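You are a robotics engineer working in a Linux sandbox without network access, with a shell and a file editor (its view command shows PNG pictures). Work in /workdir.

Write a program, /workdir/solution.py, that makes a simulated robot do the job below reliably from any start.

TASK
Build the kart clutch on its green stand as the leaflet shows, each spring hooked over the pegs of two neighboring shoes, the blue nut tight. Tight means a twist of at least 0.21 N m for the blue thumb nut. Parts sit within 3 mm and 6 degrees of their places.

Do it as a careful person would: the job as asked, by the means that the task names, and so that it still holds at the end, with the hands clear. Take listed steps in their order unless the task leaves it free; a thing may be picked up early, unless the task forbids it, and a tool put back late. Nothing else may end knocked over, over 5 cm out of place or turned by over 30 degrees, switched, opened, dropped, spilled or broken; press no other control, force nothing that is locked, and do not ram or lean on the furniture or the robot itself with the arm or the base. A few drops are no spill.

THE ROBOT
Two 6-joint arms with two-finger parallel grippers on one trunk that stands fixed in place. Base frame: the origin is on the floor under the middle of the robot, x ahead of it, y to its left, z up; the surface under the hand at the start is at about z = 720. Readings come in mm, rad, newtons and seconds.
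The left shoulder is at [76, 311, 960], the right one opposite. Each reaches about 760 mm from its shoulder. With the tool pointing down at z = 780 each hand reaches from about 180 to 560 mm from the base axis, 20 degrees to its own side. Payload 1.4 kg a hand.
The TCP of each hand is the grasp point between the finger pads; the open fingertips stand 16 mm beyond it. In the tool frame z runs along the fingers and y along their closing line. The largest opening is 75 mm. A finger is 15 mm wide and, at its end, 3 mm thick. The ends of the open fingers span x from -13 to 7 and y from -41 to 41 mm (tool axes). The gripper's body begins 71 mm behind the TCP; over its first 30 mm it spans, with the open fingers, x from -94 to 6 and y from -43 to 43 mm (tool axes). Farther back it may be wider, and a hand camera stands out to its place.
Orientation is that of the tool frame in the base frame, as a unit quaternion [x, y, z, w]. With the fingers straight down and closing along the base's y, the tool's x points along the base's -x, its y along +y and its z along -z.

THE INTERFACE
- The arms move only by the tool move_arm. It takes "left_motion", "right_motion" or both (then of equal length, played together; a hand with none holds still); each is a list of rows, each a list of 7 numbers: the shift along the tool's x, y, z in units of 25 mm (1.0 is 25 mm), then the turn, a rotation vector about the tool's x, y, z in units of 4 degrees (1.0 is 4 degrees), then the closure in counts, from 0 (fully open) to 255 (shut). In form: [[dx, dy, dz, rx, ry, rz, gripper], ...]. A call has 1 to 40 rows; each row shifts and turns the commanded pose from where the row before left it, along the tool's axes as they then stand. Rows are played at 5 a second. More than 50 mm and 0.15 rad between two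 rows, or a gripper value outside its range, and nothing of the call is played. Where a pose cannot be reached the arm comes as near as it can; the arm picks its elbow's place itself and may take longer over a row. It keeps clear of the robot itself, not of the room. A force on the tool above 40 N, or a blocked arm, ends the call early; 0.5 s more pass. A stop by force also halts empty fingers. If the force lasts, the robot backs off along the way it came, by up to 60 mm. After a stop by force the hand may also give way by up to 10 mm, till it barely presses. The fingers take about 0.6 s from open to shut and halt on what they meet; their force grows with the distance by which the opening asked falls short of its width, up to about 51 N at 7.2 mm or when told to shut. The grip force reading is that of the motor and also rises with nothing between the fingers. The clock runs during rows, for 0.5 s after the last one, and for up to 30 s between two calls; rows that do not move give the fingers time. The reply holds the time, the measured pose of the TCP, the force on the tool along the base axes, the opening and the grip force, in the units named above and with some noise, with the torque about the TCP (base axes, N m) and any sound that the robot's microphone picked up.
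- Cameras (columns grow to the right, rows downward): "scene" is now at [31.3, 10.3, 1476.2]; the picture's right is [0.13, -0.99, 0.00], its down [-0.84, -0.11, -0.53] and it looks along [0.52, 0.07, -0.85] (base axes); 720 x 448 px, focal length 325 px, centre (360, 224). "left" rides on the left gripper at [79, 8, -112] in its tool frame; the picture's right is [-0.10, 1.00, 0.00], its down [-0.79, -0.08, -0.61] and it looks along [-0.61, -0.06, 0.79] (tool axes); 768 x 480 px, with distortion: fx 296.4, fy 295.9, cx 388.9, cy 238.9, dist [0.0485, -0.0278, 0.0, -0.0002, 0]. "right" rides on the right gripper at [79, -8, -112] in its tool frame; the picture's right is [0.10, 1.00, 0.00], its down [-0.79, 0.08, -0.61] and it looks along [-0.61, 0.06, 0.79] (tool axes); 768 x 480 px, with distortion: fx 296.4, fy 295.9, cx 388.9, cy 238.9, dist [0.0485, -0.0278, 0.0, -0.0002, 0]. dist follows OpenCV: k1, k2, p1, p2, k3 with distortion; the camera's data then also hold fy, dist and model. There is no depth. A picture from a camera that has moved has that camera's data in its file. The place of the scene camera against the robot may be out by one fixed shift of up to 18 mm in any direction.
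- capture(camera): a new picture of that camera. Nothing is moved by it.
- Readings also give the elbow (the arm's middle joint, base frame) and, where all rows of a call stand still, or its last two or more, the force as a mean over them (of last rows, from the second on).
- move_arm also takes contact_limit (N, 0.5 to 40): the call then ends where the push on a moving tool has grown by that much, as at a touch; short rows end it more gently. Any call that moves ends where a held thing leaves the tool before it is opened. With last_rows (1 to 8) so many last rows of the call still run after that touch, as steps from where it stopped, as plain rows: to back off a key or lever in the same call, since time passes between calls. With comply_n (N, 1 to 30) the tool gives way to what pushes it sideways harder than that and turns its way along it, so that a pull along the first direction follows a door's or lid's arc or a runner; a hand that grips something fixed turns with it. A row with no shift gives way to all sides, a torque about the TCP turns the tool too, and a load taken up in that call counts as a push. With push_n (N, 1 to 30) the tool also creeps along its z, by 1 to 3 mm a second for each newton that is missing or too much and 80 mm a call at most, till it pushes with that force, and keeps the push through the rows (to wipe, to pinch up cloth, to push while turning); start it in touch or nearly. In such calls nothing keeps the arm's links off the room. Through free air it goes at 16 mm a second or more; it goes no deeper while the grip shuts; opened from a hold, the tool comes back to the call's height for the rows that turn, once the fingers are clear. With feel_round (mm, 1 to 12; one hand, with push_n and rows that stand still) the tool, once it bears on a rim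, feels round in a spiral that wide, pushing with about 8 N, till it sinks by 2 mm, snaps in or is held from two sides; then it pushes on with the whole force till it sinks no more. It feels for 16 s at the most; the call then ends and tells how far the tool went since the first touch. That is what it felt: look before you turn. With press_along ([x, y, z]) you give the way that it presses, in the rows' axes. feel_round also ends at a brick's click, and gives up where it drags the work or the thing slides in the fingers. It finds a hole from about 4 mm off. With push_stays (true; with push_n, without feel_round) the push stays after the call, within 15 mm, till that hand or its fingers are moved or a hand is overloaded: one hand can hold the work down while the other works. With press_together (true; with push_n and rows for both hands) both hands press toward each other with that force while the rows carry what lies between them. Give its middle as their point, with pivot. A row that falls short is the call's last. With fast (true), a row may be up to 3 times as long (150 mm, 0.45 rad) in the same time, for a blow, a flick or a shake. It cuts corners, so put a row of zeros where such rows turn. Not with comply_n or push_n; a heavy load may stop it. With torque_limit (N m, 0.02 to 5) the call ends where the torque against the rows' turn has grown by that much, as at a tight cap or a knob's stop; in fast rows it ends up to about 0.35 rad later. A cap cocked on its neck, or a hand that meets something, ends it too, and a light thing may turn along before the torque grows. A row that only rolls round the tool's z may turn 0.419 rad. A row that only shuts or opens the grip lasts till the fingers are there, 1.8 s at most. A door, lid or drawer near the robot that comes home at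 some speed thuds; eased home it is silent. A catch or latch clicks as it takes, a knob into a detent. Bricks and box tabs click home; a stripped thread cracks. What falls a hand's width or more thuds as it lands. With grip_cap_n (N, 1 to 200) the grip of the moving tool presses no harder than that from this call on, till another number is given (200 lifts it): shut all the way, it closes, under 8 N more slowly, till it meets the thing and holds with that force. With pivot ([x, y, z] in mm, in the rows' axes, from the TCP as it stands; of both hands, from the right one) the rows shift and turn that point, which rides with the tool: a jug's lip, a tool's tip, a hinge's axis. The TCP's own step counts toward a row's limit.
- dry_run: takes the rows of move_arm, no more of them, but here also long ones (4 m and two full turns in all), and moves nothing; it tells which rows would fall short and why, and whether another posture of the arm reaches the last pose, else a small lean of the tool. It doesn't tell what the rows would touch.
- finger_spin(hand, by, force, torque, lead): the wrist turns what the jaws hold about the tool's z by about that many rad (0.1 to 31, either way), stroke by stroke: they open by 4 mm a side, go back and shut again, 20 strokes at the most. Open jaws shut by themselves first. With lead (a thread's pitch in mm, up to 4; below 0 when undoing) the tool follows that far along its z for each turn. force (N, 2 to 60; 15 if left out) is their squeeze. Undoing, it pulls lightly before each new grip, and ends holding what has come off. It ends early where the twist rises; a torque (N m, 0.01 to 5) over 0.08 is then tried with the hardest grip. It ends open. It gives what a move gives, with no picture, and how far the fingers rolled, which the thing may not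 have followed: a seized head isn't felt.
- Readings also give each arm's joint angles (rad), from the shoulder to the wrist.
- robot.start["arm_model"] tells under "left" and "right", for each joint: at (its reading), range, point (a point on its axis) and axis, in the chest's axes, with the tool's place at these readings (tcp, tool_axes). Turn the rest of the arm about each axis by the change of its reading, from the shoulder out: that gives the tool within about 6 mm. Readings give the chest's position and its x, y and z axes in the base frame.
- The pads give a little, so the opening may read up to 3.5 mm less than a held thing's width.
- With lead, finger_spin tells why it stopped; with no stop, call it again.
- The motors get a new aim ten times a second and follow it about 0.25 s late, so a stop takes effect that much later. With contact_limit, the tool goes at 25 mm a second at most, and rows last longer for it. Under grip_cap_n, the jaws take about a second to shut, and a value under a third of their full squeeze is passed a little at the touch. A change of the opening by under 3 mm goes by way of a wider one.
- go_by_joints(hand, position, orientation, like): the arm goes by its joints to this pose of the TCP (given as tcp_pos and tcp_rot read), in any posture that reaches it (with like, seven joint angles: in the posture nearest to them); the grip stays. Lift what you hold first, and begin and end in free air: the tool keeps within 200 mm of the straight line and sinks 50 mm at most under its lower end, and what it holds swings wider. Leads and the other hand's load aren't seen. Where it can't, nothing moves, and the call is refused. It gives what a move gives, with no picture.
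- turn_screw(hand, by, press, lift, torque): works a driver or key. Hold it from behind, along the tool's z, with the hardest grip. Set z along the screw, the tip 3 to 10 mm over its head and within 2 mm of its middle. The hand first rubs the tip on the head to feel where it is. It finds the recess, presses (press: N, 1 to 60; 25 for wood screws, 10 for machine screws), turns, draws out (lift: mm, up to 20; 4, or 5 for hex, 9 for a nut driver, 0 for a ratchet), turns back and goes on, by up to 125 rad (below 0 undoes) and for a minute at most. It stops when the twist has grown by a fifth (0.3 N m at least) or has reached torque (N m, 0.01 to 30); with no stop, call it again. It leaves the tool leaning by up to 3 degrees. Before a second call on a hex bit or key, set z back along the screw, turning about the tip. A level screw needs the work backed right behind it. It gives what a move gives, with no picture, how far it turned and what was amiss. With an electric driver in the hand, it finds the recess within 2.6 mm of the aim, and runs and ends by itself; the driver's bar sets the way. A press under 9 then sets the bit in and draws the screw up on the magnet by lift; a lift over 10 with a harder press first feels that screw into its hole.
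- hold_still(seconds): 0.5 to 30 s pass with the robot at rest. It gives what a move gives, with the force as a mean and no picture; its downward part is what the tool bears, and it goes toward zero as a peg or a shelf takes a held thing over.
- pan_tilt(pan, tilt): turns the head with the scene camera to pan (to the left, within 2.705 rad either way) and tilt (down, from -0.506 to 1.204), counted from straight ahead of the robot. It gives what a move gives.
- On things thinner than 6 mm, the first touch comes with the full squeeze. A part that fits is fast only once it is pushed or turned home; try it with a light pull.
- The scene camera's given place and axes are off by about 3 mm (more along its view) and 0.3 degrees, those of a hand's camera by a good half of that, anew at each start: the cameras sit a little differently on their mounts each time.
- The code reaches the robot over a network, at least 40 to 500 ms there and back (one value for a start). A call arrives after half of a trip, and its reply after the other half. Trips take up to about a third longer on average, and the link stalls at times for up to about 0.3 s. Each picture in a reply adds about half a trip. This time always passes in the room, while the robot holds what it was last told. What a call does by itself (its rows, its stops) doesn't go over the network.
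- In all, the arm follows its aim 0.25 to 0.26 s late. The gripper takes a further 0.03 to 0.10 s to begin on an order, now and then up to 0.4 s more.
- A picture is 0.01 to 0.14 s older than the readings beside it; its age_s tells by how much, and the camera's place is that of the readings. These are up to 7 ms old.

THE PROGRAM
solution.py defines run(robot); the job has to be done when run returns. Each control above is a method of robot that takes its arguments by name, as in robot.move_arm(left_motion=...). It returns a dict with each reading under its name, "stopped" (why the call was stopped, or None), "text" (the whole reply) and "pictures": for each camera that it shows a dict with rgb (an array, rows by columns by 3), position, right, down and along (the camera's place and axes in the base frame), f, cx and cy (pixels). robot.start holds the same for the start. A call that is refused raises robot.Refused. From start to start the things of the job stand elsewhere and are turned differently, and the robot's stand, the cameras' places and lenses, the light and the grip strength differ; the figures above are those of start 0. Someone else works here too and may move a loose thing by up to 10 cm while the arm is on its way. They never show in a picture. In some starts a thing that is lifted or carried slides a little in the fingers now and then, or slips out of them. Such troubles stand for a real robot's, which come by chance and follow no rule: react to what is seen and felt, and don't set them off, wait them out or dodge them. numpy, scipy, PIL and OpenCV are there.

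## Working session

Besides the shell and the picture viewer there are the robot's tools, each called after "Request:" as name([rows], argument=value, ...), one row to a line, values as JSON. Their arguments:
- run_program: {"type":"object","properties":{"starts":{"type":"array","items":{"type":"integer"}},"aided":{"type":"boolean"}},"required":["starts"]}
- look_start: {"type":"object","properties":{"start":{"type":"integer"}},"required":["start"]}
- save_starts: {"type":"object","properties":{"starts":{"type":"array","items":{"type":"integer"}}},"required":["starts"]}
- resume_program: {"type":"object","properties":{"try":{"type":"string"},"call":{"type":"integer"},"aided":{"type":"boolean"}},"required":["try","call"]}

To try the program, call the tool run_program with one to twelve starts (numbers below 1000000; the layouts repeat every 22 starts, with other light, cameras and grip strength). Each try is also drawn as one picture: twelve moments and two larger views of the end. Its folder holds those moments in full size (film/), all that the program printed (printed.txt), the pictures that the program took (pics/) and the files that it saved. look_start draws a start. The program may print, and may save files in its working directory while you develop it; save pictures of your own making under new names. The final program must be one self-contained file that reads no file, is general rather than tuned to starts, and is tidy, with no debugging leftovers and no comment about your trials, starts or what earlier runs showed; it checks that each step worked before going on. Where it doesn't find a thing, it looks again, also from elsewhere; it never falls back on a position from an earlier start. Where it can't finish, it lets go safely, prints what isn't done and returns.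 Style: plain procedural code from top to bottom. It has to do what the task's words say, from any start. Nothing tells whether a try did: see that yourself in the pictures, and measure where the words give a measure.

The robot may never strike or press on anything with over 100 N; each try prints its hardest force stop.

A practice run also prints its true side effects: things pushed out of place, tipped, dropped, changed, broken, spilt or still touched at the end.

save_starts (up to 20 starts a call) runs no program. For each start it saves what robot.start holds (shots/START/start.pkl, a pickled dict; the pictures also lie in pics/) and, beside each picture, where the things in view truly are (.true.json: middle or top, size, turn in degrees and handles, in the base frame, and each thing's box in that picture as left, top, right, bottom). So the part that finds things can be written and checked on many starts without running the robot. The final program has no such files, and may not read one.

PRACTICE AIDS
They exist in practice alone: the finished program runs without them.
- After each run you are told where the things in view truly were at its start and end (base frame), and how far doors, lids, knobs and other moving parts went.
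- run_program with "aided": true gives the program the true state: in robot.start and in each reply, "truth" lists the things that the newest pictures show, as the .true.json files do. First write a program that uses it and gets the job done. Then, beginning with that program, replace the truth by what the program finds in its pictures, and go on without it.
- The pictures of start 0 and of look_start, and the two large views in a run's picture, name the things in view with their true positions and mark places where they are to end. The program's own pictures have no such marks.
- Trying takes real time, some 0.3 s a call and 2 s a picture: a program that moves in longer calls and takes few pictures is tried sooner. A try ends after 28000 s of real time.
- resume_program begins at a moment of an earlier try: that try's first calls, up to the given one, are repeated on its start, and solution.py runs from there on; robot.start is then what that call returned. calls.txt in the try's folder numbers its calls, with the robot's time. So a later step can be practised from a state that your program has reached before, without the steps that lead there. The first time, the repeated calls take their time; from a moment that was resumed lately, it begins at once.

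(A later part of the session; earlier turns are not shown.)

```bash
cd /workdir && for r in 45 46 50 55 58 61 22 8 10 16; do echo "== $r"; python3 lg.py 021_start$r | grep -E "SETBACK|STOP|seek|p[5-9] |p[123][0-9]|wiggled| H|S0\.[0-9]+\([^)]*\) S" | cut -c1-190; done
```

```text
== 45
     195 SETBACK the plate is not where it was
     202 seek plate [570.1  305.62 720.05] False
     228 seek plate [617.75 317.1  719.91] True
500 shoe r30.4 t36 g(2.5,-1.1,-0.1) h0.84(-1.2,0.2,-0.4) M0 p6 z0.7 S0.81(0.1,-0.3,0.2)
     873 SETBACK the weight is not where it was
     891 seek weight [ 407.22 -141.94  728.4 ] False
     908 seek weight [ 410.19 -126.41  720.  ] False
     925 seek weight [ 581.88 -158.46  720.  ] False
     939 seek weight [ 531.54 -151.06  736.  ] True
     947 SETBACK the weight is not where it was
     957 seek weight [ 531.54 -151.06  736.  ] False
     980 seek weight [ 587.65 -255.67  720.  ] True
980 weight r8.8 t24 g(-0.2,0.2,-1.6) h0.72(0.5,0.4,0.1) M3 p3 z6.0 wiggled z2.1 S0.84(0.1,0.2,0.2) g(-2.1,0.5,-1.5)
1248 spring l7.1 t0 g(-1.8,0.3,0.0) h0.78(-0.2,-0.3,0.0) M0 H0.66(-0.2,0.0,2.1) p3 z-0.0 S0.62(0.2,-0.5,-0.1)
1538 bush l24.7 t12 g(0.8,-0.7,-1.2) h0.86(0.2,-0.1,-0.4) M0 H0.78(1.5,-0.6,-2.3) p4 z3.3 wiggled z-2.9 S0.70(-0.4,-0.0,-0.3)
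     1702 SETBACK the drum is not where it was
     1712 seek drum [618.86 114.   720.1 ] True
== 46
196 plate l27.2 t0 g(-0.0,0.3,-0.5) h0.63(-0.5,0.1,0.2) M0 p10 z0.2 S0.69(0.0,0.2,0.5)
362 shoe r30.4 t24 g(0.5,-0.9,-1.3) h0.80(1.4,0.2,0.1) M0 p10 z-0.1 S0.76(0.1,-0.3,0.4)
528 shoe l30.4 t0 g(0.3,-2.5,-0.2) h0.80(0.8,0.0,0.3) M2 p5 z-0.0 S0.80(0.0,0.1,0.3)
888 weight r8.8 t36 g(-0.5,0.8,0.8) h0.78(0.0,0.2,-0.1) M2 p5 z3.1 S0.82(0.2,-0.2,-0.1)
     1257 SETBACK the spring is not where it was
     1268 seek spring [270.56 -20.07 720.  ] False
     1291 seek spring [ 536.8  -238.76  731.41] True
     1472 SETBACK the spring is not where it was
     1480 seek spring [ 538.96 -239.81  731.42] False
     1504 seek spring [214.82 -79.25 719.99] True
     1522 SETBACK the spring is out of this hand's reach
     1525 SETBACK the spring is out of this hand's reach
== 50
224 shoe l30.4 t0 g(-1.8,0.7,-0.8) h0.74(0.1,-0.1,0.3) M3 H0.80(-1.1,0.2,1.6) p1 z-0.6 S0.77(-0.1,-0.1,0.2)
263 shoe l30.4 t0 g(-0.1,1.2,-0.3) h0.75(-0.5,0.0,0.1) M0 H0.78(-0.7,0.2,2.0) H0.78(-0.8,0.2,2.1) p2 z-0.5 S0.71(-0.1,-0.1,0.2)
310 shoe l30.4 t0 g(-0.9,1.3,-0.5) h0.77(0.0,-0.0,0.2) M2 p5 z-0.3 S0.84(-0.0,0.1,0.2)
944 spring l7.1 t0 g(0.2,1.4,-0.3) h0.82(0.7,-0.0,0.1) M0 p6 z-0.5 S0.81(-0.1,-0.3,-0.1)
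== 55
     245 STOP left stopped in row 8 (left hand): the held thing left the tool
     245 SETBACK the plate slipped out of the fingers
     264 seek plate [292.47 121.93 720.09] True
479 shoe r30.4 t12 g(-1.2,-0.3,-0.7) h0.81(0.8,0.2,0.4) M0 p7 z-0.7 S0.83(0.0,-0.3,0.4)
740 weight r8.8 t0 g(-1.2,-2.2,0.5) h0.64(0.0,0.3,-0.1) M3 p6 z4.3 S0.81(0.5,-0.2,-0.3)
1078 spring r7.1 t0 g(-0.6,0.2,-1.0) h0.72(1.1,0.1,0.1) M3 p1 z-0.4 S0.22(1.1,1.4,0.1) S0.23(-0.1,0.5,0.1) S0.24(0.1,-0.1,-0.0)
     1154 SETBACK the spring is not where it was
     1170 seek spring [431.18  20.01 779.02] True
1280 spring l7.1 t0 g(-1.3,1.0,-0.1) h0.79(0.1,-0.2,0.1) M2 H0.74(-0.2,0.1,2.0) p1 z-0.3 S0.70(0.3,-0.4,0.0)
1770 drum l41 t0 g(-2.4,0.7,0.3) h0.63(-0.2,0.0,0.6) M0 H0.62(0.1,-0.1,-3.1) p2 z-0.2 S0.61(-0.2,-0.1,0.2)
== 58
378 shoe l30.4 t0 g(-0.2,0.6,-1.1) h0.75(0.3,0.1,0.2) M2 p5 z-0.8 S0.80(0.0,0.1,0.2)
707 weight r8.8 t12 g(-0.7,1.2,-0.8) h0.66(-0.1,0.0,-0.1) M0 p6 z5.5 S0.81(0.6,0.0,0.4)
1027 spring r7.1 t0 g(-1.4,2.3,-0.6) h0.74(0.4,0.3,0.1) M3 H0.76(-0.2,0.0,2.1) p3 z-0.0 S0.73(0.8,0.0,0.4)
== 61
     151 SETBACK the spacer is not where it was
     161 seek spacer [425.31 412.47 720.01] False
     178 seek spacer [437.93 483.17 720.01] True
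251 plate r27.2 t24 g(2.3,-0.2,0.1) h0.61(-0.2,0.1,-0.2) M0 p30
     528 SETBACK the plate does not go on relay
     631 STOP right stopped in row 9 (right hand): the held thing left the tool
     631 SETBACK the shoe slipped out of the fingers
     648 seek shoe [ 500.27 -524.74  720.  ] True
761 shoe r30.4 t-12 g(0.8,-0.8,-0.4) h0.72(-0.2,0.2,0.0) M0 H0.73(-0.3,-0.2,1.9) p1 z-0.6 S0.76(-0.0,-0.0,0.1)
     1066 SETBACK the weight is not where it was
     1079 seek weight [ 468.66 -312.09  724.4 ] False
     1094 seek weight [ 468.42 -294.17  720.  ] False
     1119 seek weight [ 500.58 -277.97  724.4 ] True
== 22
     251 seek shoe [735.92 -55.76 720.  ] False
     260 seek shoe [737.17 -55.8  720.  ] False
     268 seek shoe [762.54 332.6  720.  ] False
     290 seek shoe [ 202.19 -164.88  720.  ] True
389 shoe l30.4 t0 g(-1.2,0.6,-0.6) h0.70(0.4,0.1,0.1) M3 H0.78(-1.3,0.0,1.9) H0.78(-1.3,0.0,2.0) p1 z-0.8 S0.78(-0.2,0.0,0.0)
489 shoe l30.4 t12 g(-0.2,0.1,-0.4) h0.73(-0.1,0.0,0.2) M1 H0.87(-1.0,0.1,1.5) H0.82(-1.0,0.1,1.6) p2 z-0.8 S0.81(-0.1,-0.1,0.6)
== 8
     386 SETBACK the shoe is not where it was
     391 seek shoe [ 722.57 -180.9   720.1 ] True
433 shoe l30.4 t0 g(1.8,-0.7,-0.1) h0.69(0.3,-0.2,0.2) M2 p5 z-0.1 S0.74(-0.0,0.0,0.1)
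551 shoe l30.4 t0 g(0.7,1.0,-0.2) h0.71(0.1,-0.3,0.2) M0 p6 z-0.6 S0.70(-0.1,-0.2,0.1)
     685 SETBACK the shoe is not where it was
     690 seek shoe [ 738.74 -181.72  720.05] True
787 weight l8.8 t12 g(1.4,-0.6,-0.4) h0.70(-0.0,-0.2,-0.1) M1 p2 z5.5 wiggled z1.7 S0.68(-0.0,-0.1,-0.0)
1248 spring l7.1 t0 g(-0.9,1.2,-0.0) h0.74(-0.1,-0.3,0.0) M2 H0.69(-0.2,0.1,2.0) p1 z-0.7 S0.70(-0.5,-0.1,0.2)
1351 spring l7.1 t12 g(-0.7,2.0,-0.1) h0.78(-0.1,-0.2,-0.0) M1 p5 z-0.3 S0.59(0.1,-0.2,0.3)
== 10
386 shoe l30.4 t36 g(2.2,-1.5,-0.3) h0.79(1.2,-0.1,0.2) M2 p8 z1.2 S0.76(0.0,0.3,0.1)
1054 spring l7.1 t0 g(0.5,-0.1,-0.2) h0.76(-0.1,-0.0,0.1) M2 H0.73(-0.3,0.0,2.2) p1 z-0.1 S0.75(-0.4,-0.2,0.2)
== 16
221 shoe l30.4 t0 g(0.5,0.3,-1.3) h0.82(0.1,-0.0,0.3) M3 p6 z-0.6 S0.80(-0.0,-0.0,0.1)
342 shoe l30.4 t0 g(-0.8,1.9,-0.8) h0.73(-0.3,0.0,0.1) M2 H0.82(-0.7,0.2,1.9) H0.81(-0.7,0.2,1.9) p2 z-0.7 S0.76(-0.1,0.1,0.2)
1005 spring l7.1 t12 g(1.2,0.8,-0.6) h0.85(0.9,0.0,0.1) M3 H0.76(0.0,-0.0,-2.8) p1 z-0.9 S0.78(-0.1,-0.3,0.2)
```

```bash
cd /workdir && ls && wc -l src/*.py && cat mk.sh && cat src/nut.py && cat src/e9.py
```

```text
__pycache__
ba0.py
ba1.py
ba2.py
ba3.py
ba4.py
crop.py
dev.py
dims.py
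dims2.py
ed1.py
ed2.py
ed3.py
ed4.py
ed5.py
ed6.py
ed7.py
ed8.py
fake.py
g
kin0.py
lg.py
meas.py
mk.sh
names.py
pics
plot.py
runs
shots
solution.py
src
src_016
src_018
start0
sub.py
t1.py
t10.py
t11.py
t12.py
t13.py
t14.py
t15.py
t16.py
t17.py
t18.py
t19.py
t2.py
t20.py
t21.py
t22.py
t3.py
t30.py
t31.py
t32.py
t33.py
t34.py
t35.py
t36.py
t37.py
t38.py
t39.py
t4.py
t40.py
t41.py
t42.py
t43.py
t44.py
t45.py
t46.py
t47.py
t48.py
t49.py
t5.py
t50.py
t51.py
t52.py
t53.py
t54.py
t55.py
t56.py
t57.py
t58.py
t59.py
t6.py
t60.py
t61.py
t62.py
t63.py
t64.py
t65.py
t66.py
t7.py
t70.py
t71.py
t72.py
t73.py
t74.py
t75.py
t76.py
t77.py
t78.py
t79.py
t8.py
t9.py
tiles.pkl
tl.py
v
   219 src/act.py
   204 src/cal.py
    95 src/dbg.py
    22 src/e1.py
    20 src/e2.py
    14 src/e3.py
    30 src/e4.py
    21 src/e5.py
    59 src/e6.py
    18 src/e7.py
     8 src/e8.py
    21 src/e9.py
    88 src/find.py
   250 src/fix.py
    32 src/hand.py
   133 src/job.py
   125 src/kin.py
   133 src/know.py
   233 src/mot.py
    82 src/nut.py
   232 src/plan.py
   180 src/see.py
    94 src/shape.py
    40 src/x1.py
    32 src/x2.py
    45 src/x3.py
    57 src/x4.py
    33 src/x_common.py
  2520 total
#!/usr/bin/env python3
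# mk.sh [final] [stop=kind] [resume=run:call] [extra=file]
import sys,pickle,py_compile
opt=dict((a.split('=')+[''])[:2] for a in sys.argv[1:])
parts=[open(f'/workdir/src/{n}.py').read().strip('\n') for n in 'kin cal shape hand see find mot know plan act fix nut job'.split() if __import__('os').path.exists(f'/workdir/src/{n}.py')]
if 'extra' in opt: parts.append(open(f"/workdir/src/{opt['extra']}.py").read())
s='\n\n\n'.join(parts)+'\n'
if 'final' in opt:
    out=[]
    for l in s.split('\n'):
        if l.endswith('#D'): continue
        out.append(l[4:-len('  #U')] if l.endswith('  #U') else l)
    s='\n'.join(out)
else:
    s+='\n\n'+open('/workdir/src/dbg.py').read()+f"STOP_AT={opt.get('stop')!r}\n"
    if 'resume' in opt:
        r,c=opt['resume'].split(':');cks=pickle.load(open(f'/workdir/runs/{r}/dev.pkl','rb'))[0]
        s+='RESUME=%r\n'%[k for k in cks if pickle.loads(k)[0]==int(c)]
open('/workdir/solution.py','w').write(s);py_compile.compile('/workdir/solution.py',doraise=True)
PITCH = 1.5
# The twist read at the wrist includes up to 0.2 N m of the joints' friction.
TIGHT = 0.5


def strokes(hand, G):
    """How to turn the nut with the tool at G in its frame: the cost, the turn at which a stroke begins, and its length."""
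    seat = shifted(seat_pose(STEP["nut"], 0), 5 * UP)
    costs = np.array([strain(hand, seat @ turn(-a) @ G, 0.5) for a in AROUND])
    return min((np.roll(costs, -k)[:n + 1].max() - 0.4 * n, -AROUND[k], AROUND[n]) for k in range(len(AROUND)) for n in range(1, 9))


def start_nut(plan):
    """Sets the nut on the thread and turns it until a light pull shows that it has caught."""
    hand, depth, misses = plan.hand, plan.step.depth, []
    _, plan.turn, length = strokes(hand, W.arm[hand].grasp)
    say("strokes", math.degrees(plan.turn), math.degrees(length))  #D
    for _ in range(8):
        approach(plan)
        aside = likeliest(plan, misses)
        move(hand, goal(plan, depth - 8, aside), 3, free=False)
        misses.append(offset(plan))
        path = [angles(hand, goal(plan, misses[-1][2] - 4, aside, -length * s)) for s in eased(0, length, 1)]
        drive(hand, path, free=False)
        low = offset(plan)[2]
        move(hand, shifted(tool(hand), 8 * UP), 3, free=False)
        say("  nut", misses[-1], "low %.1f" % low, "pulled", offset(plan))  #D
        if offset(plan)[2] < low + 3.5:
            release(plan, depth - 2.5)
            return
    W.arm[hand].mountable = False
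    raise Setback("the nut does not catch the thread")


def stroke(hand, axis, length, level):
    """Turns the gripped nut on, in steps that shrink as the level of its twist rises. Returns that level, and whether the nut is tight.
    The steps are few, because the parts beneath creep round for as long as the twist lasts."""
    start, ahead = inv(axis) @ tool(hand), 0.0
    while ahead < length - 0.02:
        step = min(np.clip(2.2 * (TIGHT - level), 0.12, 0.72), length - ahead)
        if not drive(hand, [angles(hand, axis @ turn(-ahead - step * s) @ start) for s in eased(0, step, 1)], free=False):
            break
        ahead += step
        twist = W.reply[hand + "_wrist_torque"][2]
        level = max(twist, level - 0.1)
        say("  turn %.3f went %.3f twist %.2f" % (ahead, -heading((inv(axis) @ tool(hand) @ inv(start))[:, 0]), twist), W.arm[hand].opening, true_of("nut"), true_of("plate"))  #D
        if twist > TIGHT and note(W.robot.hold_still(seconds=0.5))[hand + "_wrist_torque"][2] > TIGHT - 0.08:
            return level, True
    return level, False


def tighten():
    """Runs the nut down, stroke by stroke, until it is tight."""
    nut, grip = mounted("nut")[0], HOLDS["nut"][0]
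    options = [(hand, tilt, shifted(grip_pose(grip, 0, tilt), 1.5 * UP)) for hand in SIDE for tilt in TILTS[[0, 1, 3, 5]]]
    hand, _, G = min(options, key=lambda option: strokes(option[0], option[2])[0] + (option[1] / 0.3) ** 2)
    begin, length = strokes(hand, G)[1:]
    say("tighten", hand, math.degrees(_), math.degrees(begin), math.degrees(length))  #D
    travel(hand, seat_pose(STEP["nut"], 0) @ turn(begin) @ G)
    set_grip(hand, grip.width + grip.gape)
    level, tight = TIGHT, False
    for _ in range(math.ceil(60 / length)):
        measure_stand(shoot(hand))
        axis = seat_pose(STEP["nut"], 0)
        move(hand, axis @ turn(begin) @ G, 6)
        try:
            set_grip(hand, 0)
            if not gripping(hand, grip.width):
                raise Setback("the fingers do not find the nut")
            level, tight = stroke(hand, axis, length, level)
            relax(hand)
        finally:
            open_clear(hand, grip.width + grip.gape)
        turned = (begin - heading((inv(axis) @ tool(hand) @ inv(G))[:, 0]) + 1) % (2 * math.pi) - 1
        nut.T = shifted(axis, 0 if tight else max(0, nut.T[2, 3] - axis[2, 3] - PITCH * turned / (2 * math.pi)) * UP)
        if tight:
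            break
        drive(hand, [angles(hand, axis @ turn(begin - turned * (1 - s)) @ G) for s in eased(0, abs(turned), 1)])
    move(hand, shifted(tool(hand), 25 * UP), 10)
    if not (tight and seated(hand, nut)[0]):
        raise Setback("the nut is not tight on its seat")
    return True
STEPS[:] = [STEP[k] for k in ("spacer", "plate", "bush", "washer", "nut")]
slow_stroke = stroke
def yaws(): return [(k, [x["yaw"] for x in DEV.truth if k in x["name"]]) for k in ("spacer", "plate", "bush", "washer", "nut")], [x["centre"][2] for x in DEV.truth if "nut" in x["name"]]
def quick(hand, axis, length, limit):
    start = inv(axis) @ tool(hand)
    done = drive(hand, [angles(hand, axis @ turn(-length * s) @ start) for s in eased(0, length, 1)], free=False, torque_limit=limit)
    went = -heading((inv(axis) @ tool(hand) @ inv(start))[:, 0])
    say("  quick", done, "went %.2f" % went, W.reply[hand + "_wrist_torque"], W.arm[hand].opening, yaws())
    return done, went
def stroke(hand, axis, length, level):
    key = [x["centre"][0] for x in DEV.first_truth if "spacer" in x["name"]][0]
    limit = MODES.get(int(key), 0.3)
    say("  before", limit, yaws())
    if not limit:
        out = slow_stroke(hand, axis, length, level); say("  after", yaws()); return out
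    done, went = quick(hand, axis, length, limit)
    if done: return level, False
    note(W.robot.hold_still(seconds=1)); say("  still", W.reply[hand + "_wrist_torque"], yaws())
    DEV.stops = getattr(DEV, "stops", 0) + 1
    return level, DEV.stops >= 3
MODES = {611: 0, 573: 0.3, 424: 0.22, 366: 0.3}
```

```bash
cd /workdir && cat src/fix.py
```

```text
SPOTS = np.stack(np.meshgrid(*[np.linspace(-6, 6, 41)] * 2, indexing="ij"), -1)


def mounted(*kinds):
    return [part for part in W.built if part.kind in kinds]


def askew(part):
    """How far a mounted part is shifted sideways and turned from its place on the stand."""
    off = inv(W.built[0].T @ STEP[part.kind].places[part.place]) @ part.T
    return off[1, 3], heading(off[:, 0])


def crookedness(shoe):
    shift, angle = askew(shoe)
    return max(abs(shift) / 3, abs(angle) / math.radians(6))


def adjust(shot, group, sigma, play, others, turns=(0,)):
    """Fits mounted parts, as one, within the play (shift, turn) that the first of them has on its seat."""
    first = group[0]
    fits = [fit(shot, group, first.T, [sigma[0], sigma[0], 1e-3, 1e-5, 1e-5, sigma[1]], without(others, *group), 2.0, first.T @ turn(a) @ inv(first.T)) for a in turns]
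    move, agree = max(fits, key=lambda result: result[1])
    if agree > 0.3:
        seat = seat_pose(STEP[first.kind], first.place)
        off = inv(seat) @ move @ first.T
        move = seat @ turn(np.clip(heading(off[:, 0]), -play[1], play[1]), np.r_[np.clip(off[:2, 3], -play[0], play[0]), 0]) @ inv(first.T)
        for part in group:
            part.T = move @ part.T


def measure_stand(shot):
    """Fits the stand with all that is on it to a picture, then the plate and the shoes as long as they can be seen."""
    snap("stand", shot)  #D
    stand = W.built[0]
    others = [carried(hand) for hand in SIDE if W.arm[hand].held] + without(neighbours(stand, 120), *W.built)
    frame = turn(heading(stand.T[:, 0]), np.r_[apply(stand.T, [0, 0, 60])[:2], TABLE + 60])
    level = shifted(frame, -60 * UP) @ inv(stand.T)
    move, agree = fit(shot, [thing(part.kind, level @ part.T) for part in W.built], frame, [3, 3, 0.2, 0.002, 0.002, 0.01], others, 4.0)
    if agree > 0.25:
        for part in W.built:
            part.T = move @ level @ part.T
    if mounted("plate") and not mounted("guard"):
        turns = np.radians([0, -2, 2, -4, 4, -6, 6][:3 if mounted("shoe") else 7])
        adjust(shot, mounted("plate", "shoe", "weight", "spring"), (1e-3, 0.03), (0, 0.15), others + W.built, turns)
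        for shoe in mounted("shoe"):
            adjust(shot, [shoe] + [part for part in mounted("weight") if part.place == shoe.place], (0.6, 0.03), (0.9, 0.09), others + W.built)
        for part in mounted("weight", "spring"):
            part.T = seat_pose(STEP[part.kind], part.place)
    change = inv(frame) @ move @ frame  #D
    say("  stand", "%.2f" % agree, stand.T[:3, 3], change[:3, 3], np.degrees(rotvec(change[:3, :3])), "yaws", np.degrees([askew(p)[1] for p in mounted("plate", "shoe")]).round(1), np.array([askew(p)[0] for p in mounted("shoe")]).round(1))  #D
    show(shot, W.built, others, "stand %.2f" % agree, 640)  #D


def goal(plan, rise, aside=(0, 0), spin=0.0):
    """The tool's pose that has the held part so far above its seat."""
    return shifted(seat_pose(plan.step, plan.place) @ turn(plan.turn + spin), np.r_[aside, rise]) @ W.arm[plan.hand].grasp


def offset(plan):
    return carried(plan.hand).T[:3, 3] - seat_pose(plan.step, plan.place)[:3, 3]


def look(plan):
    """Measures the seat and the held part. Tells whether the part has slid."""
    shot = shoot(plan.hand)
    measure_stand(shot)
    return measure_held(plan.hand, shot)


def approach(plan):
    """Brings the held part to just above where it has to go on."""
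    travel(plan.hand, goal(plan, plan.step.depth + 6))
    for rise in (17, 6):
        move(plan.hand, goal(plan, plan.step.depth + rise), 8)
        look(plan)


def likeliest(plan, misses):
    """The shift at which the held part most likely goes on, given the places where it has borne on a rim.
    A picture tells least along the line of sight, and the height of these touches tells how far it was out that way."""
    ray = carried(plan.hand).T[:3, 3] - apply(tool(plan.hand), W.mount[plan.hand][:3, 3])
    slant = ray[:2] / -ray[2]
    high = np.percentile([miss[2] for miss in misses], 25) - plan.step.depth if misses else 0.0
    away = SPOTS + 0.5 * np.clip(high, -4, 4) * slant
    spread = 0.85 ** 2 * np.eye(2) + 1.2 ** 2 * np.outer(slant, slant)
    belief = (1 + np.einsum("ijk,kl,ijl->ij", away, np.linalg.inv(spread), away) / 4) ** -3
    for miss in misses:
        belief *= 1 - 0.75 * np.exp(-((SPOTS - miss[:2]) ** 2).sum(-1) / 1.1)
    return SPOTS.reshape(-1, 2)[cv2.GaussianBlur(belief, (0, 0), 3).argmax()]


def engage(plan):
    """Lowers the held part until it goes on; where it bears on a rim, lifts it and tries elsewhere."""
    hand, depth, misses = plan.hand, plan.step.depth, []
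    for k in range(30):
        aside = likeliest(plan, misses)
        if k:
            move(hand, goal(plan, depth + 13, aside), 8, free=False)
            move(hand, goal(plan, depth + 5, aside), 3)
        if k % 3 == 2 and look(plan):
            misses = []
        before = offset(plan)
        for push in (11, 15):
            move(hand, goal(plan, max(depth - push, -plan.step.press), aside), 3, free=False)
            after = offset(plan)
            say("  peck", aside, before - depth * UP, after - depth * UP)  #D
            if after[2] < max(depth - 5.5, 1.3):
                return True
            if after[2] > depth - 2.5:
                break
        misses.append(after if np.linalg.norm(after[:2] - before[:2]) < 3.5 else np.r_[before[:2], after[2]])
    return False


def slide(plan):
    """Slides the held part down to its seat, rocking it where it sticks."""
    for _ in range(4):
        if offset(plan)[2] > plan.drop + 1.3:
            move(plan.hand, goal(plan, plan.drop or -plan.step.press), 6, free=False)
        here = offset(plan)[2]
        say("  slid", offset(plan), plan.drop)  #D
        if here < plan.drop + 2.5:
            return True
        drive(plan.hand, [angles(plan.hand, goal(plan, here - 8, 4 * np.array([math.cos(a), math.sin(a)]))) for a in np.arange(14) * 0.9], free=False)
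        say("  wiggled", offset(plan))  #D
    return offset(plan)[2] < min(plan.drop + 6, plan.step.depth - 5)


def draw(hand, place):
    """Draws the gripped part round the shaft to a place, with all that it drags along. Returns how far from there it ends."""
    arm, beyond = W.arm[hand], 0.0
    way = unit(np.cross(UP, place[:3, 3] - W.built[0].T[:3, 3]))
    for _ in range(7):
        move(hand, shifted(place, beyond * way - UP) @ arm.grasp, 2, free=False)
        off = (tool(hand) @ inv(arm.grasp) - place)[:3, 3] @ way
        say("  drawn %.1f %.1f" % (beyond, off), (tool(hand) @ inv(arm.grasp) - place)[:3, 3])  #D
        if abs(off) < 0.7:
            break
        beyond = np.clip((beyond if beyond * off < 0 else 0) - 1.2 * off, -12, 12)
    return off


def release(plan, rise=0.0):
    """Lets go of the held part at its seat and lifts the hand off it."""
    part = let_go(plan.hand, W.arm[plan.hand].hold.width + plan.step.gape)
    part.T, part.place = shifted(seat_pose(plan.step, plan.place) @ turn(plan.turn), rise * UP), plan.place
    W.built.append(part)
    move(plan.hand, shifted(tool(plan.hand), 25 * UP), 10, free=False)
    return part


def stands_in_pocket(shot, T):
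    """Whether a picture has brass where a seated weight sticks out of its shoe, and none close around that."""
    inside, around = brass_about(shot, T, 16, 1.6)
    say("  pocket %.2f %.2f" % (np.median(inside), np.percentile(around, 92) / np.median(inside)))  #D
    return np.median(inside) > 0.2 and np.percentile(around, 92) < 0.7 * np.median(inside)


def fit_across(shot, part, rise):
    """Fits a mounted part, from so far above its place, across the line of sight: along it a picture tells little."""
    trial = thing(part.kind, shifted(part.T, rise * UP))
    sight = unit(shot.C[:3, 3] - middle(trial))
    across = unit(np.cross(shot.C[:3, 1], sight))
    frame = pose(np.c_[across, np.cross(sight, across), sight], middle(trial))
    return best_fit(shot, trial, frame, [1.1, 1.1, 0.3, 0.035, 0.035, 0.035], without(W.built, part), [(0, 0, 0)])


def seated(hand, part):
    """Looks, from other sides too if need be, whether a part sits on its seat. Returns that, and where else it was seen."""
    elsewhere, this = None, STEP[part.kind]
    for shot in itertools.chain([shoot(hand)], itertools.islice(inspect(middle(part), 170, 0.25), 2)):
        measure_stand(shot)
        snap("seated", shot, hand)  #D
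        T, agree = fit_across(shot, part, 0)
        say("  seated %.2f" % agree, middle(thing(part.kind, T)) - middle(part), "tilt %.1f" % math.degrees(math.acos(T[2, 2])))  #D
        show(shot, [thing(part.kind, T)], without(W.built, part), "seated %s %.2f" % (part.kind, agree))  #D
        if agree < max(0.6, this.clear):
            higher = max((fit_across(shot, part, rise) for rise in np.arange(3.5, this.depth + 4, 3.5)), key=lambda result: result[1])
            T, agree = higher if higher[1] > agree + 0.1 else (T, agree)
            say("  raised %.2f" % higher[1], middle(thing(part.kind, higher[0])) - middle(part))  #D
        off = np.linalg.norm(middle(thing(part.kind, T)) - middle(part))
        if agree > this.clear and off < 2.4 and T[2, 2] > math.cos(0.07 + 1 / part.shape.radius) and (part.kind != "weight" or stands_in_pocket(shot, T)):
            return True, None
        elsewhere = T if agree > this.clear and off > 2.4 and part.kind != "weight" else elsewhere
    return False, elsewhere


def mount(plan):
    """Brings the held part to its seat, lets go of it and checks that it sits there."""
    hand, this = plan.hand, plan.step
    arm = W.arm[hand]
    approach(plan)
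    if not (engage(plan) and slide(plan)):
        move(hand, goal(plan, this.depth + 25), 8, free=False)
        arm.mountable = False
        for part in (arm.held, W.built[0]) if this.kind == "plate" else ():
            part.oriented, part.flats[0] = False, part.flats[0] - 0.15
        raise Setback("the %s does not go on" % this.kind)
    if this.kind == "spring":
        draw(hand, W.built[0].T @ this.places[plan.place] @ turn(plan.turn))
    part = release(plan)
    home, elsewhere = seated(hand, part)
    if not home:
        W.built = without(W.built, part)
        if elsewhere is None:
            raise missing(part)
        part.T = turn(heading(elsewhere[:, 0]), elsewhere[:3, 3])
        raise Setback("the %s has not gone home" % this.kind)


def set_straight(plan):
    """Grips a mounted shoe and draws it, and the plate with it, to its place."""
    hand, shoe = plan.hand, plan.part
    W.tried.append((hand, shoe.T @ plan.G))
    travel(hand, shifted(shoe.T @ plan.G, 30 * UP))
    measure_stand(shoot(hand))
    grip_part(plan)
    place = W.built[0].T @ STEP["shoe"].places[shoe.place]
    try:
        off = draw(hand, place)
        relax(hand)
    finally:
        open_clear(hand, plan.grip.width + 6)
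    lug = askew(mounted("plate")[0])[1] * LUG
    drawn = W.built[0].T @ turn((np.clip(lug, off - 1, off + 1) - lug) / LUG) @ inv(W.built[0].T)
    for part in mounted("plate", "shoe"):
        part.T = drawn @ part.T
    shoe.T = place @ turn(0, (0, np.clip(off, -3, 3), 0))
    move(hand, shifted(tool(hand), 25 * UP), 10, free=False)
    measure_stand(shoot(hand))
    W.tried.pop()


def straighten(holds, enough):
    """The plate and the shoes have play: sets them square on the stand."""
    for _ in range(9):
        for shot in itertools.islice(inspect(apply(W.built[0].T, [0, 0, 59]), 190), 1):
            measure_stand(shot)
            measure_stand(shot)
        shoes = sorted([shoe for shoe in mounted("shoe") if crookedness(shoe) > enough], key=crookedness, reverse=True)
        plan = next((plan for plan in (taking(shoe, [], {}, holds=holds) for shoe in shoes) if plan.hand), None)
        say("straighten", np.array([crookedness(shoe) for shoe in mounted("shoe")]), plan and (plan.part.place, plan.hand, math.degrees(plan.tilt), plan.cost))  #D
        truth_report()  #D
        if not plan:
            break
        set_straight(plan)
    if max(map(crookedness, mounted("shoe"))) > 1:
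        print("The shoes could not be set quite square.")
    return True
```

```bash
cd /workdir && cat src/job.py && cat src/dbg.py
```

```text
def lacking():
    """How many things of each kind have no known place."""
    known = [part.kind for part in W.things if part.sure] + [arm.held.kind for arm in W.arm.values() if arm.held]
    return {name: sort.count - known.count(name) for name, sort in KINDS.items() if sort.count > known.count(name)}


def wide_views():
    """Yields pictures of the bench: from the head, then from the hands, first of where a thing was last seen."""
    for hand in SIDE:
        park(hand)
    yield shoot("scene")
    if W.last_seen is not None:
        yield from itertools.islice(inspect(np.r_[W.last_seen[:2], TABLE], 280), 3)
    for hand, view in itertools.product(SIDE, SURVEY):
        if not W.arm[hand].held:
            travel(hand, true_tool(hand, posture(hand, *view)))
            yield shoot(hand)


def check(part):
    """Looks closely whether a thing is about where it is thought to be."""
    shots = list(itertools.islice(inspect(middle(part), 190), 2))
    if shots:
        locate(shots, part, 15, 0.5)
    say("seek", part.kind, part.T[:3, 3], part.sure)  #D
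    return part.sure


def seek(name):
    """Looks for the things whose places are not known, until one of this kind is found."""
    known, false = lacking()[name], []
    if any(check(part) for part in W.things if part.kind == name and not part.sure):
        return
    for shot in wide_views():
        for part in spot(shot, lacking(), [part for part in W.things if part.sure] + false)[0]:
            W.things = [other for other in W.things if other.sure or other.kind != part.kind] + [part]
            false += [part] * (not check(part))
        if lacking().get(name, 0) < known:
            W.things = [part for part in W.things if part.sure or part.kind in lacking()]
            return
    raise Setback("the %s cannot be found" % name)


def deliver(hand, seats):
    """Mounts the held part, or sets it down where it can be taken better."""
    arm = W.arm[hand]
    plan = mounting(hand, arm.hold, arm.grasp, seats, 0.0 if arm.direct else 1.0) if arm.mountable else SimpleNamespace(cost=math.inf)
    if plan.cost + leaning(arm.held.kind, arm.tilt) < (math.inf if arm.direct else 6 + 2 * W.relays):
        say("mount", arm.held.kind, plan.place, "cost %.1f" % plan.cost, "psi %.0f" % (math.degrees(heading(goal(plan, 0)[:, 1])) - 90))  #D
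        start_nut(plan) if plan.step.kind == "nut" else mount(plan)
        W.relays, W.tried = 0, []
    else:
        say("relay", arm.held.kind, plan.cost)  #D
        W.relays += 1
        set_down(hand, relay(hand, seats))
        if W.relays > 5:
            raise Setback("no way is found to hold the %s for its seat" % seats[0].step.kind)


def advance(this):
    """Does the next thing that a step of the leaflet needs. Tells whether the step is done."""
    checkpoint(this)  #D
    holding = [hand for hand, arm in W.arm.items() if arm.held]
    parts = [part for part in without(W.things, *W.built) if part.kind == this.kind]
    if holding:
        deliver(holding[0], open_seats(this))
    elif this.kind in lacking():
        seek(this.kind)
    elif not W.built[0].oriented:
        orient(W.built[0])
    elif this.kind == "plate" and not parts[0].oriented:
        orient(parts[0])
    else:
        plan = choose([part for part in parts if part.sure], open_seats(this))
        if not plan.hand:
            raise missing(parts[0])
        say("pick", this.kind, plan.part.T[:3, 3], plan.hand, "w", plan.grip.width, "tilt %.0f way %.0f cost %.1f" % (math.degrees(plan.tilt), math.degrees(heading(-plan.G[:, 0])), plan.cost))  #D
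        pick(plan)
    return not open_seats(this)


def persist(patience, action, *arguments):
    """Repeats an action until it tells that its work is done, through so many setbacks."""
    while True:
        try:
            if action(*arguments):
                return
        except Setback as trouble:
            say("SETBACK", trouble)  #D
            patience -= 1
            if patience < 0:
                raise


def begin():
    """Calibrates the arms and finds the things."""
    shots = survey()
    W.robot.pan_tilt(pan=0.1, tilt=1.0)
    first_look(shots, shoot("scene"))
    if "stand" in lacking():
        seek("stand")
    W.built = [part for part in W.things if part.kind == "stand"]
    return True


def withdraw():
    """Puts down what is still held and takes both hands clear."""
    for hand, arm in W.arm.items():
        try:
            if arm.held:
                set_down(hand, relay(hand, []))
            park(hand)
        except (Setback, W.robot.Refused) as trouble:
            print("The %s hand could not be taken clear: %s." % (hand, trouble))


def run(robot):
    robot = harness(robot)  #D
    wake(robot)
    left = [this.kind for this in STEPS] + ["tightening"]
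    try:
        persist(1, begin)
        for this in STEPS:
            persist(4 + len(this.places), advance, this)
            if this.kind in SQUARING:
                persist(3, straighten, *SQUARING[this.kind])
            left.remove(this.kind)
        persist(2, tighten)
        final_truth()  #D
        print("The clutch is built and the nut is tight.")
    except (Setback, robot.Refused) as trouble:
        print("Stopped, because %s. Not done: %s." % (trouble, ", ".join(left)))
    withdraw()
import pickle, os, time, glob, traceback
np.set_printoptions(precision=2, suppress=True, linewidth=190)
TILES = []
DEV = SimpleNamespace(calls=0, n=0, live=False, truth=None)
def say(*a): print('%4.0f' % (W.reply['t'] if hasattr(W, 'reply') else 0), *a, **({'file': DEV.log, 'flush': True} if DEV.live else {}))
def show(s, group, others=(), label='', size=320, around=None):
    P = visible_edges(s, group, others)[0]
    uv = project(s, P) if len(P) > 3 else project(s, np.array([middle(g) for g in group]))
    box = uv if around is None else project(s, apply(group[0].T, at_height(arc(14), around)))
    c = (box.min(0) + box.max(0)) / 2; h = max((box.max(0) - box.min(0)).max() / 2 + 10, 25); sc = size / 2 / h
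    M = np.array([[sc, 0, size / 2 - sc * c[0]], [0, sc, size / 2 - sc * c[1]]])
    im = cv2.warpAffine(np.asarray(s.rgb, np.uint8), M, (size, size), flags=cv2.INTER_CUBIC); im = (255 * (im / 255.) ** .7).astype(np.uint8)
    for p in (uv @ M[:, :2].T + M[:, 2])[:len(P)]: cv2.circle(im, tuple(np.round(p * 16).astype(int)), 9, (0, 255, 255), -1, cv2.LINE_AA, 4)
    cv2.putText(im, '%d t%d %s' % (len(TILES), W.reply['t'] if hasattr(W, 'reply') else 0, label), (3, 14), 0, .5, (255, 0, 255), 1, cv2.LINE_AA)
    TILES.append(cv2.imencode('.jpg', im[..., ::-1], [1, 85])[1]); LABELS.append((W.reply['t'] if hasattr(W, 'reply') else 0, label))
LABELS = []
def true_of(word): return [(x["centre"], x["yaw"]) for x in (DEV.truth or []) if word in x["name"]]
def frame_turn():
    """My frame's turn against the true one, from the first truth."""
    if not hasattr(DEV, "turned"):
        pairs = [(middle(p)[:2], np.array(x["centre"][:2])) for p in DEV.first for x in DEV.first_truth if p.kind in x["name"] and np.linalg.norm(middle(p)[:2] - x["centre"][:2]) < 35]
        A = cv2.estimateAffinePartial2D(*np.float32(pairs).transpose(1, 0, 2).copy(), ransacReprojThreshold=5)[0]
        DEV.turned = -heading(A[:, 0]); say("frame turn %.1f" % math.degrees(DEV.turned), len(pairs))
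    return DEV.turned
def truth_report():
    if not hasattr(DEV, "first"): DEV.first = [thing(p.kind, p.T.copy()) for p in W.things]
    if not DEV.truth or not W.built: return
    S = W.built[0].T; out = []
    hub = next((x for k in ("plate", "bush", "drum", "spacer") for x in DEV.truth if k in x["name"] and any(p.kind == k for p in W.built)), None)
    if hub is None: return
    S = turn(heading(S[:, 0]) - frame_turn(), np.r_[hub["centre"][:2], 720])
    for x in DEV.truth:
        p = apply(inv(S), x["centre"])
        if np.hypot(*p[:2]) > 60: continue
        name = x["name"].split()[-1]; yaw = x["yaw"] - math.degrees(heading(S[:, 0]))
        if np.hypot(*p[:2]) > 15: out.append("%s r%.0f a%.0f z%.0f y%.0f" % (name, np.hypot(*p[:2]), (math.degrees(heading(p)) + 20) % 90 - 20, p[2], (yaw + 20) % 90 - 20))
        else: out.append("%s (%.0f %.0f %.0f) y%.0f" % (name, *p, (yaw + 180) % 360 - 180))
    say("TRUTH", "; ".join(sorted(out)))
def final_truth():
    if not DEV.truth: return
    for hand in SIDE:
        S = W.built[0].T[:3, 3]; az = heading(S - [60, 300 * SIDE[hand], 0]); T = pose(tool_axes(az, 0.5), S + [-110 * math.cos(az), -110 * math.sin(az), 70])
        if strain(hand, T) < math.inf: travel(hand, T); shoot(hand); truth_report()
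def sounds(): return [l for l in W.reply["text"].split("\n") if not l.startswith(("left", "right", "chest", "head", "t:"))]
def tiles(name, T=None, cols=6, size=320):
    t = [cv2.resize(cv2.imdecode(x, 1), (size, size), interpolation=cv2.INTER_AREA) for x in (TILES if T is None else T)]; t += [0 * t[0]] * (-len(t) % cols)
    cv2.imwrite(name, np.vstack([np.hstack(t[i:i + cols]) for i in range(0, len(t), cols)]))
class Proxy:
    def __init__(self, robot): self.r = robot; self.start = robot.start; self.Refused = robot.Refused
    def __getattr__(self, name):
        def call(**kw):
            out = getattr(self.r, name)(**kw); DEV.calls += 1; DEV.truth = out.get('truth', DEV.truth)
            if name != 'capture':
                DEV.heard = [l for l in out['text'].split('\n') if not l.startswith(('left', 'right', 'chest', 'head', 't:', 'stops so far'))]
                if DEV.heard and not out['stopped']: say('HEARD', DEV.heard)
            CALLS.append((DEV.calls, name, kw, {k: v for k, v in out.items() if k not in ('pictures', 'truth')}, {h: ik(h, a.aim) for h, a in getattr(W, 'arm', {}).items()})); return out
        return call
def harness(robot):
    DEV.first_truth = robot.start.get("truth"); DEV.live = True; DEV.log = open('log.txt', 'w'); return Proxy(robot)
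def flat_state():
    index = list(W.things) + [a.held for a in W.arm.values() if a.held]
    at = lambda p: next(i for i, o in enumerate(index) if o is p)
    s = {k: v for k, v in vars(W).items() if k not in ('robot', 'reply', 'things', 'built', 'arm')}
    arms = {h: {**vars(a), 'held': at(a.held) if a.held else None} for h, a in W.arm.items()}
    return s, [{k: v for k, v in vars(p).items() if k != 'shape'} for p in index], len(W.things), [at(p) for p in W.built], arms
def unflatten(state):
    s, parts, n, built, arms = state
    vars(W).update(s); index = [thing(p['kind'], p['T']) for p in parts]
    for a, p in zip(index, parts): vars(a).update(p)
    W.things, W.built = index[:n], [index[i] for i in built]
    W.arm = {h: SimpleNamespace(**{**a, 'held': None if a['held'] is None else index[a['held']]}) for h, a in arms.items()}
SNAPS = []; JPG = {}
def snap(label, shot, *args):
    if not DEV.live: return
    if not hasattr(shot, 'key'): shot.key = len(JPG); JPG[shot.key] = cv2.imencode('.jpg', np.asarray(shot.rgb, np.uint8)[..., ::-1], [1, 96, cv2.IMWRITE_JPEG_SAMPLING_FACTOR, cv2.IMWRITE_JPEG_SAMPLING_FACTOR_444])[1]
    SNAPS.append((W.reply['t'], label, args, pickle.dumps(({k: v for k, v in vars(shot).items() if k not in ('rgb', 'soft', 'free')}, flat_state()))))
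def unsnap(snaps, jpg, i):
    t, label, args, blob = snaps[i]; s, state = pickle.loads(blob); unflatten(state); W.reply = {'t': t}
    return prepare(SimpleNamespace(**s, rgb=cv2.imdecode(jpg[s['key']], 1)[..., ::-1]))
CKS = []; CALLS = []; DRIVES = []
def checkpoint(this):
    CKS.append(pickle.dumps((DEV.calls, {k: v for k, v in W.reply.items() if k not in ('pictures', 'text', 'truth')}, flat_state()))); say('#', DEV.calls, this.kind); truth_report()
    if this.kind == globals().get('STOP_AT'): raise SystemExit
def restore(robot):
    if 'RESUME' not in globals(): return False
    DEV.calls, reply, state = pickle.loads(RESUME[0]); unflatten(state); W.robot, W.reply = robot, reply
    say('resumed', DEV.calls); return True
if 'run' in globals():
    real_run = globals().get('experiment', run)
    def run(robot):
        try: real_run(robot)
        except SystemExit: pass
        except Exception: print(traceback.format_exc()[-700:]); say(traceback.format_exc())
        finally:
            say('end, cpu %.0f' % time.process_time()); pickle.dump((CKS, TILES, LABELS), open('dev.pkl', 'wb')); pickle.dump((CALLS, DRIVES), open('calls.pkl', 'wb')); pickle.dump((SNAPS, JPG), open('snaps.pkl', 'wb'))
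```

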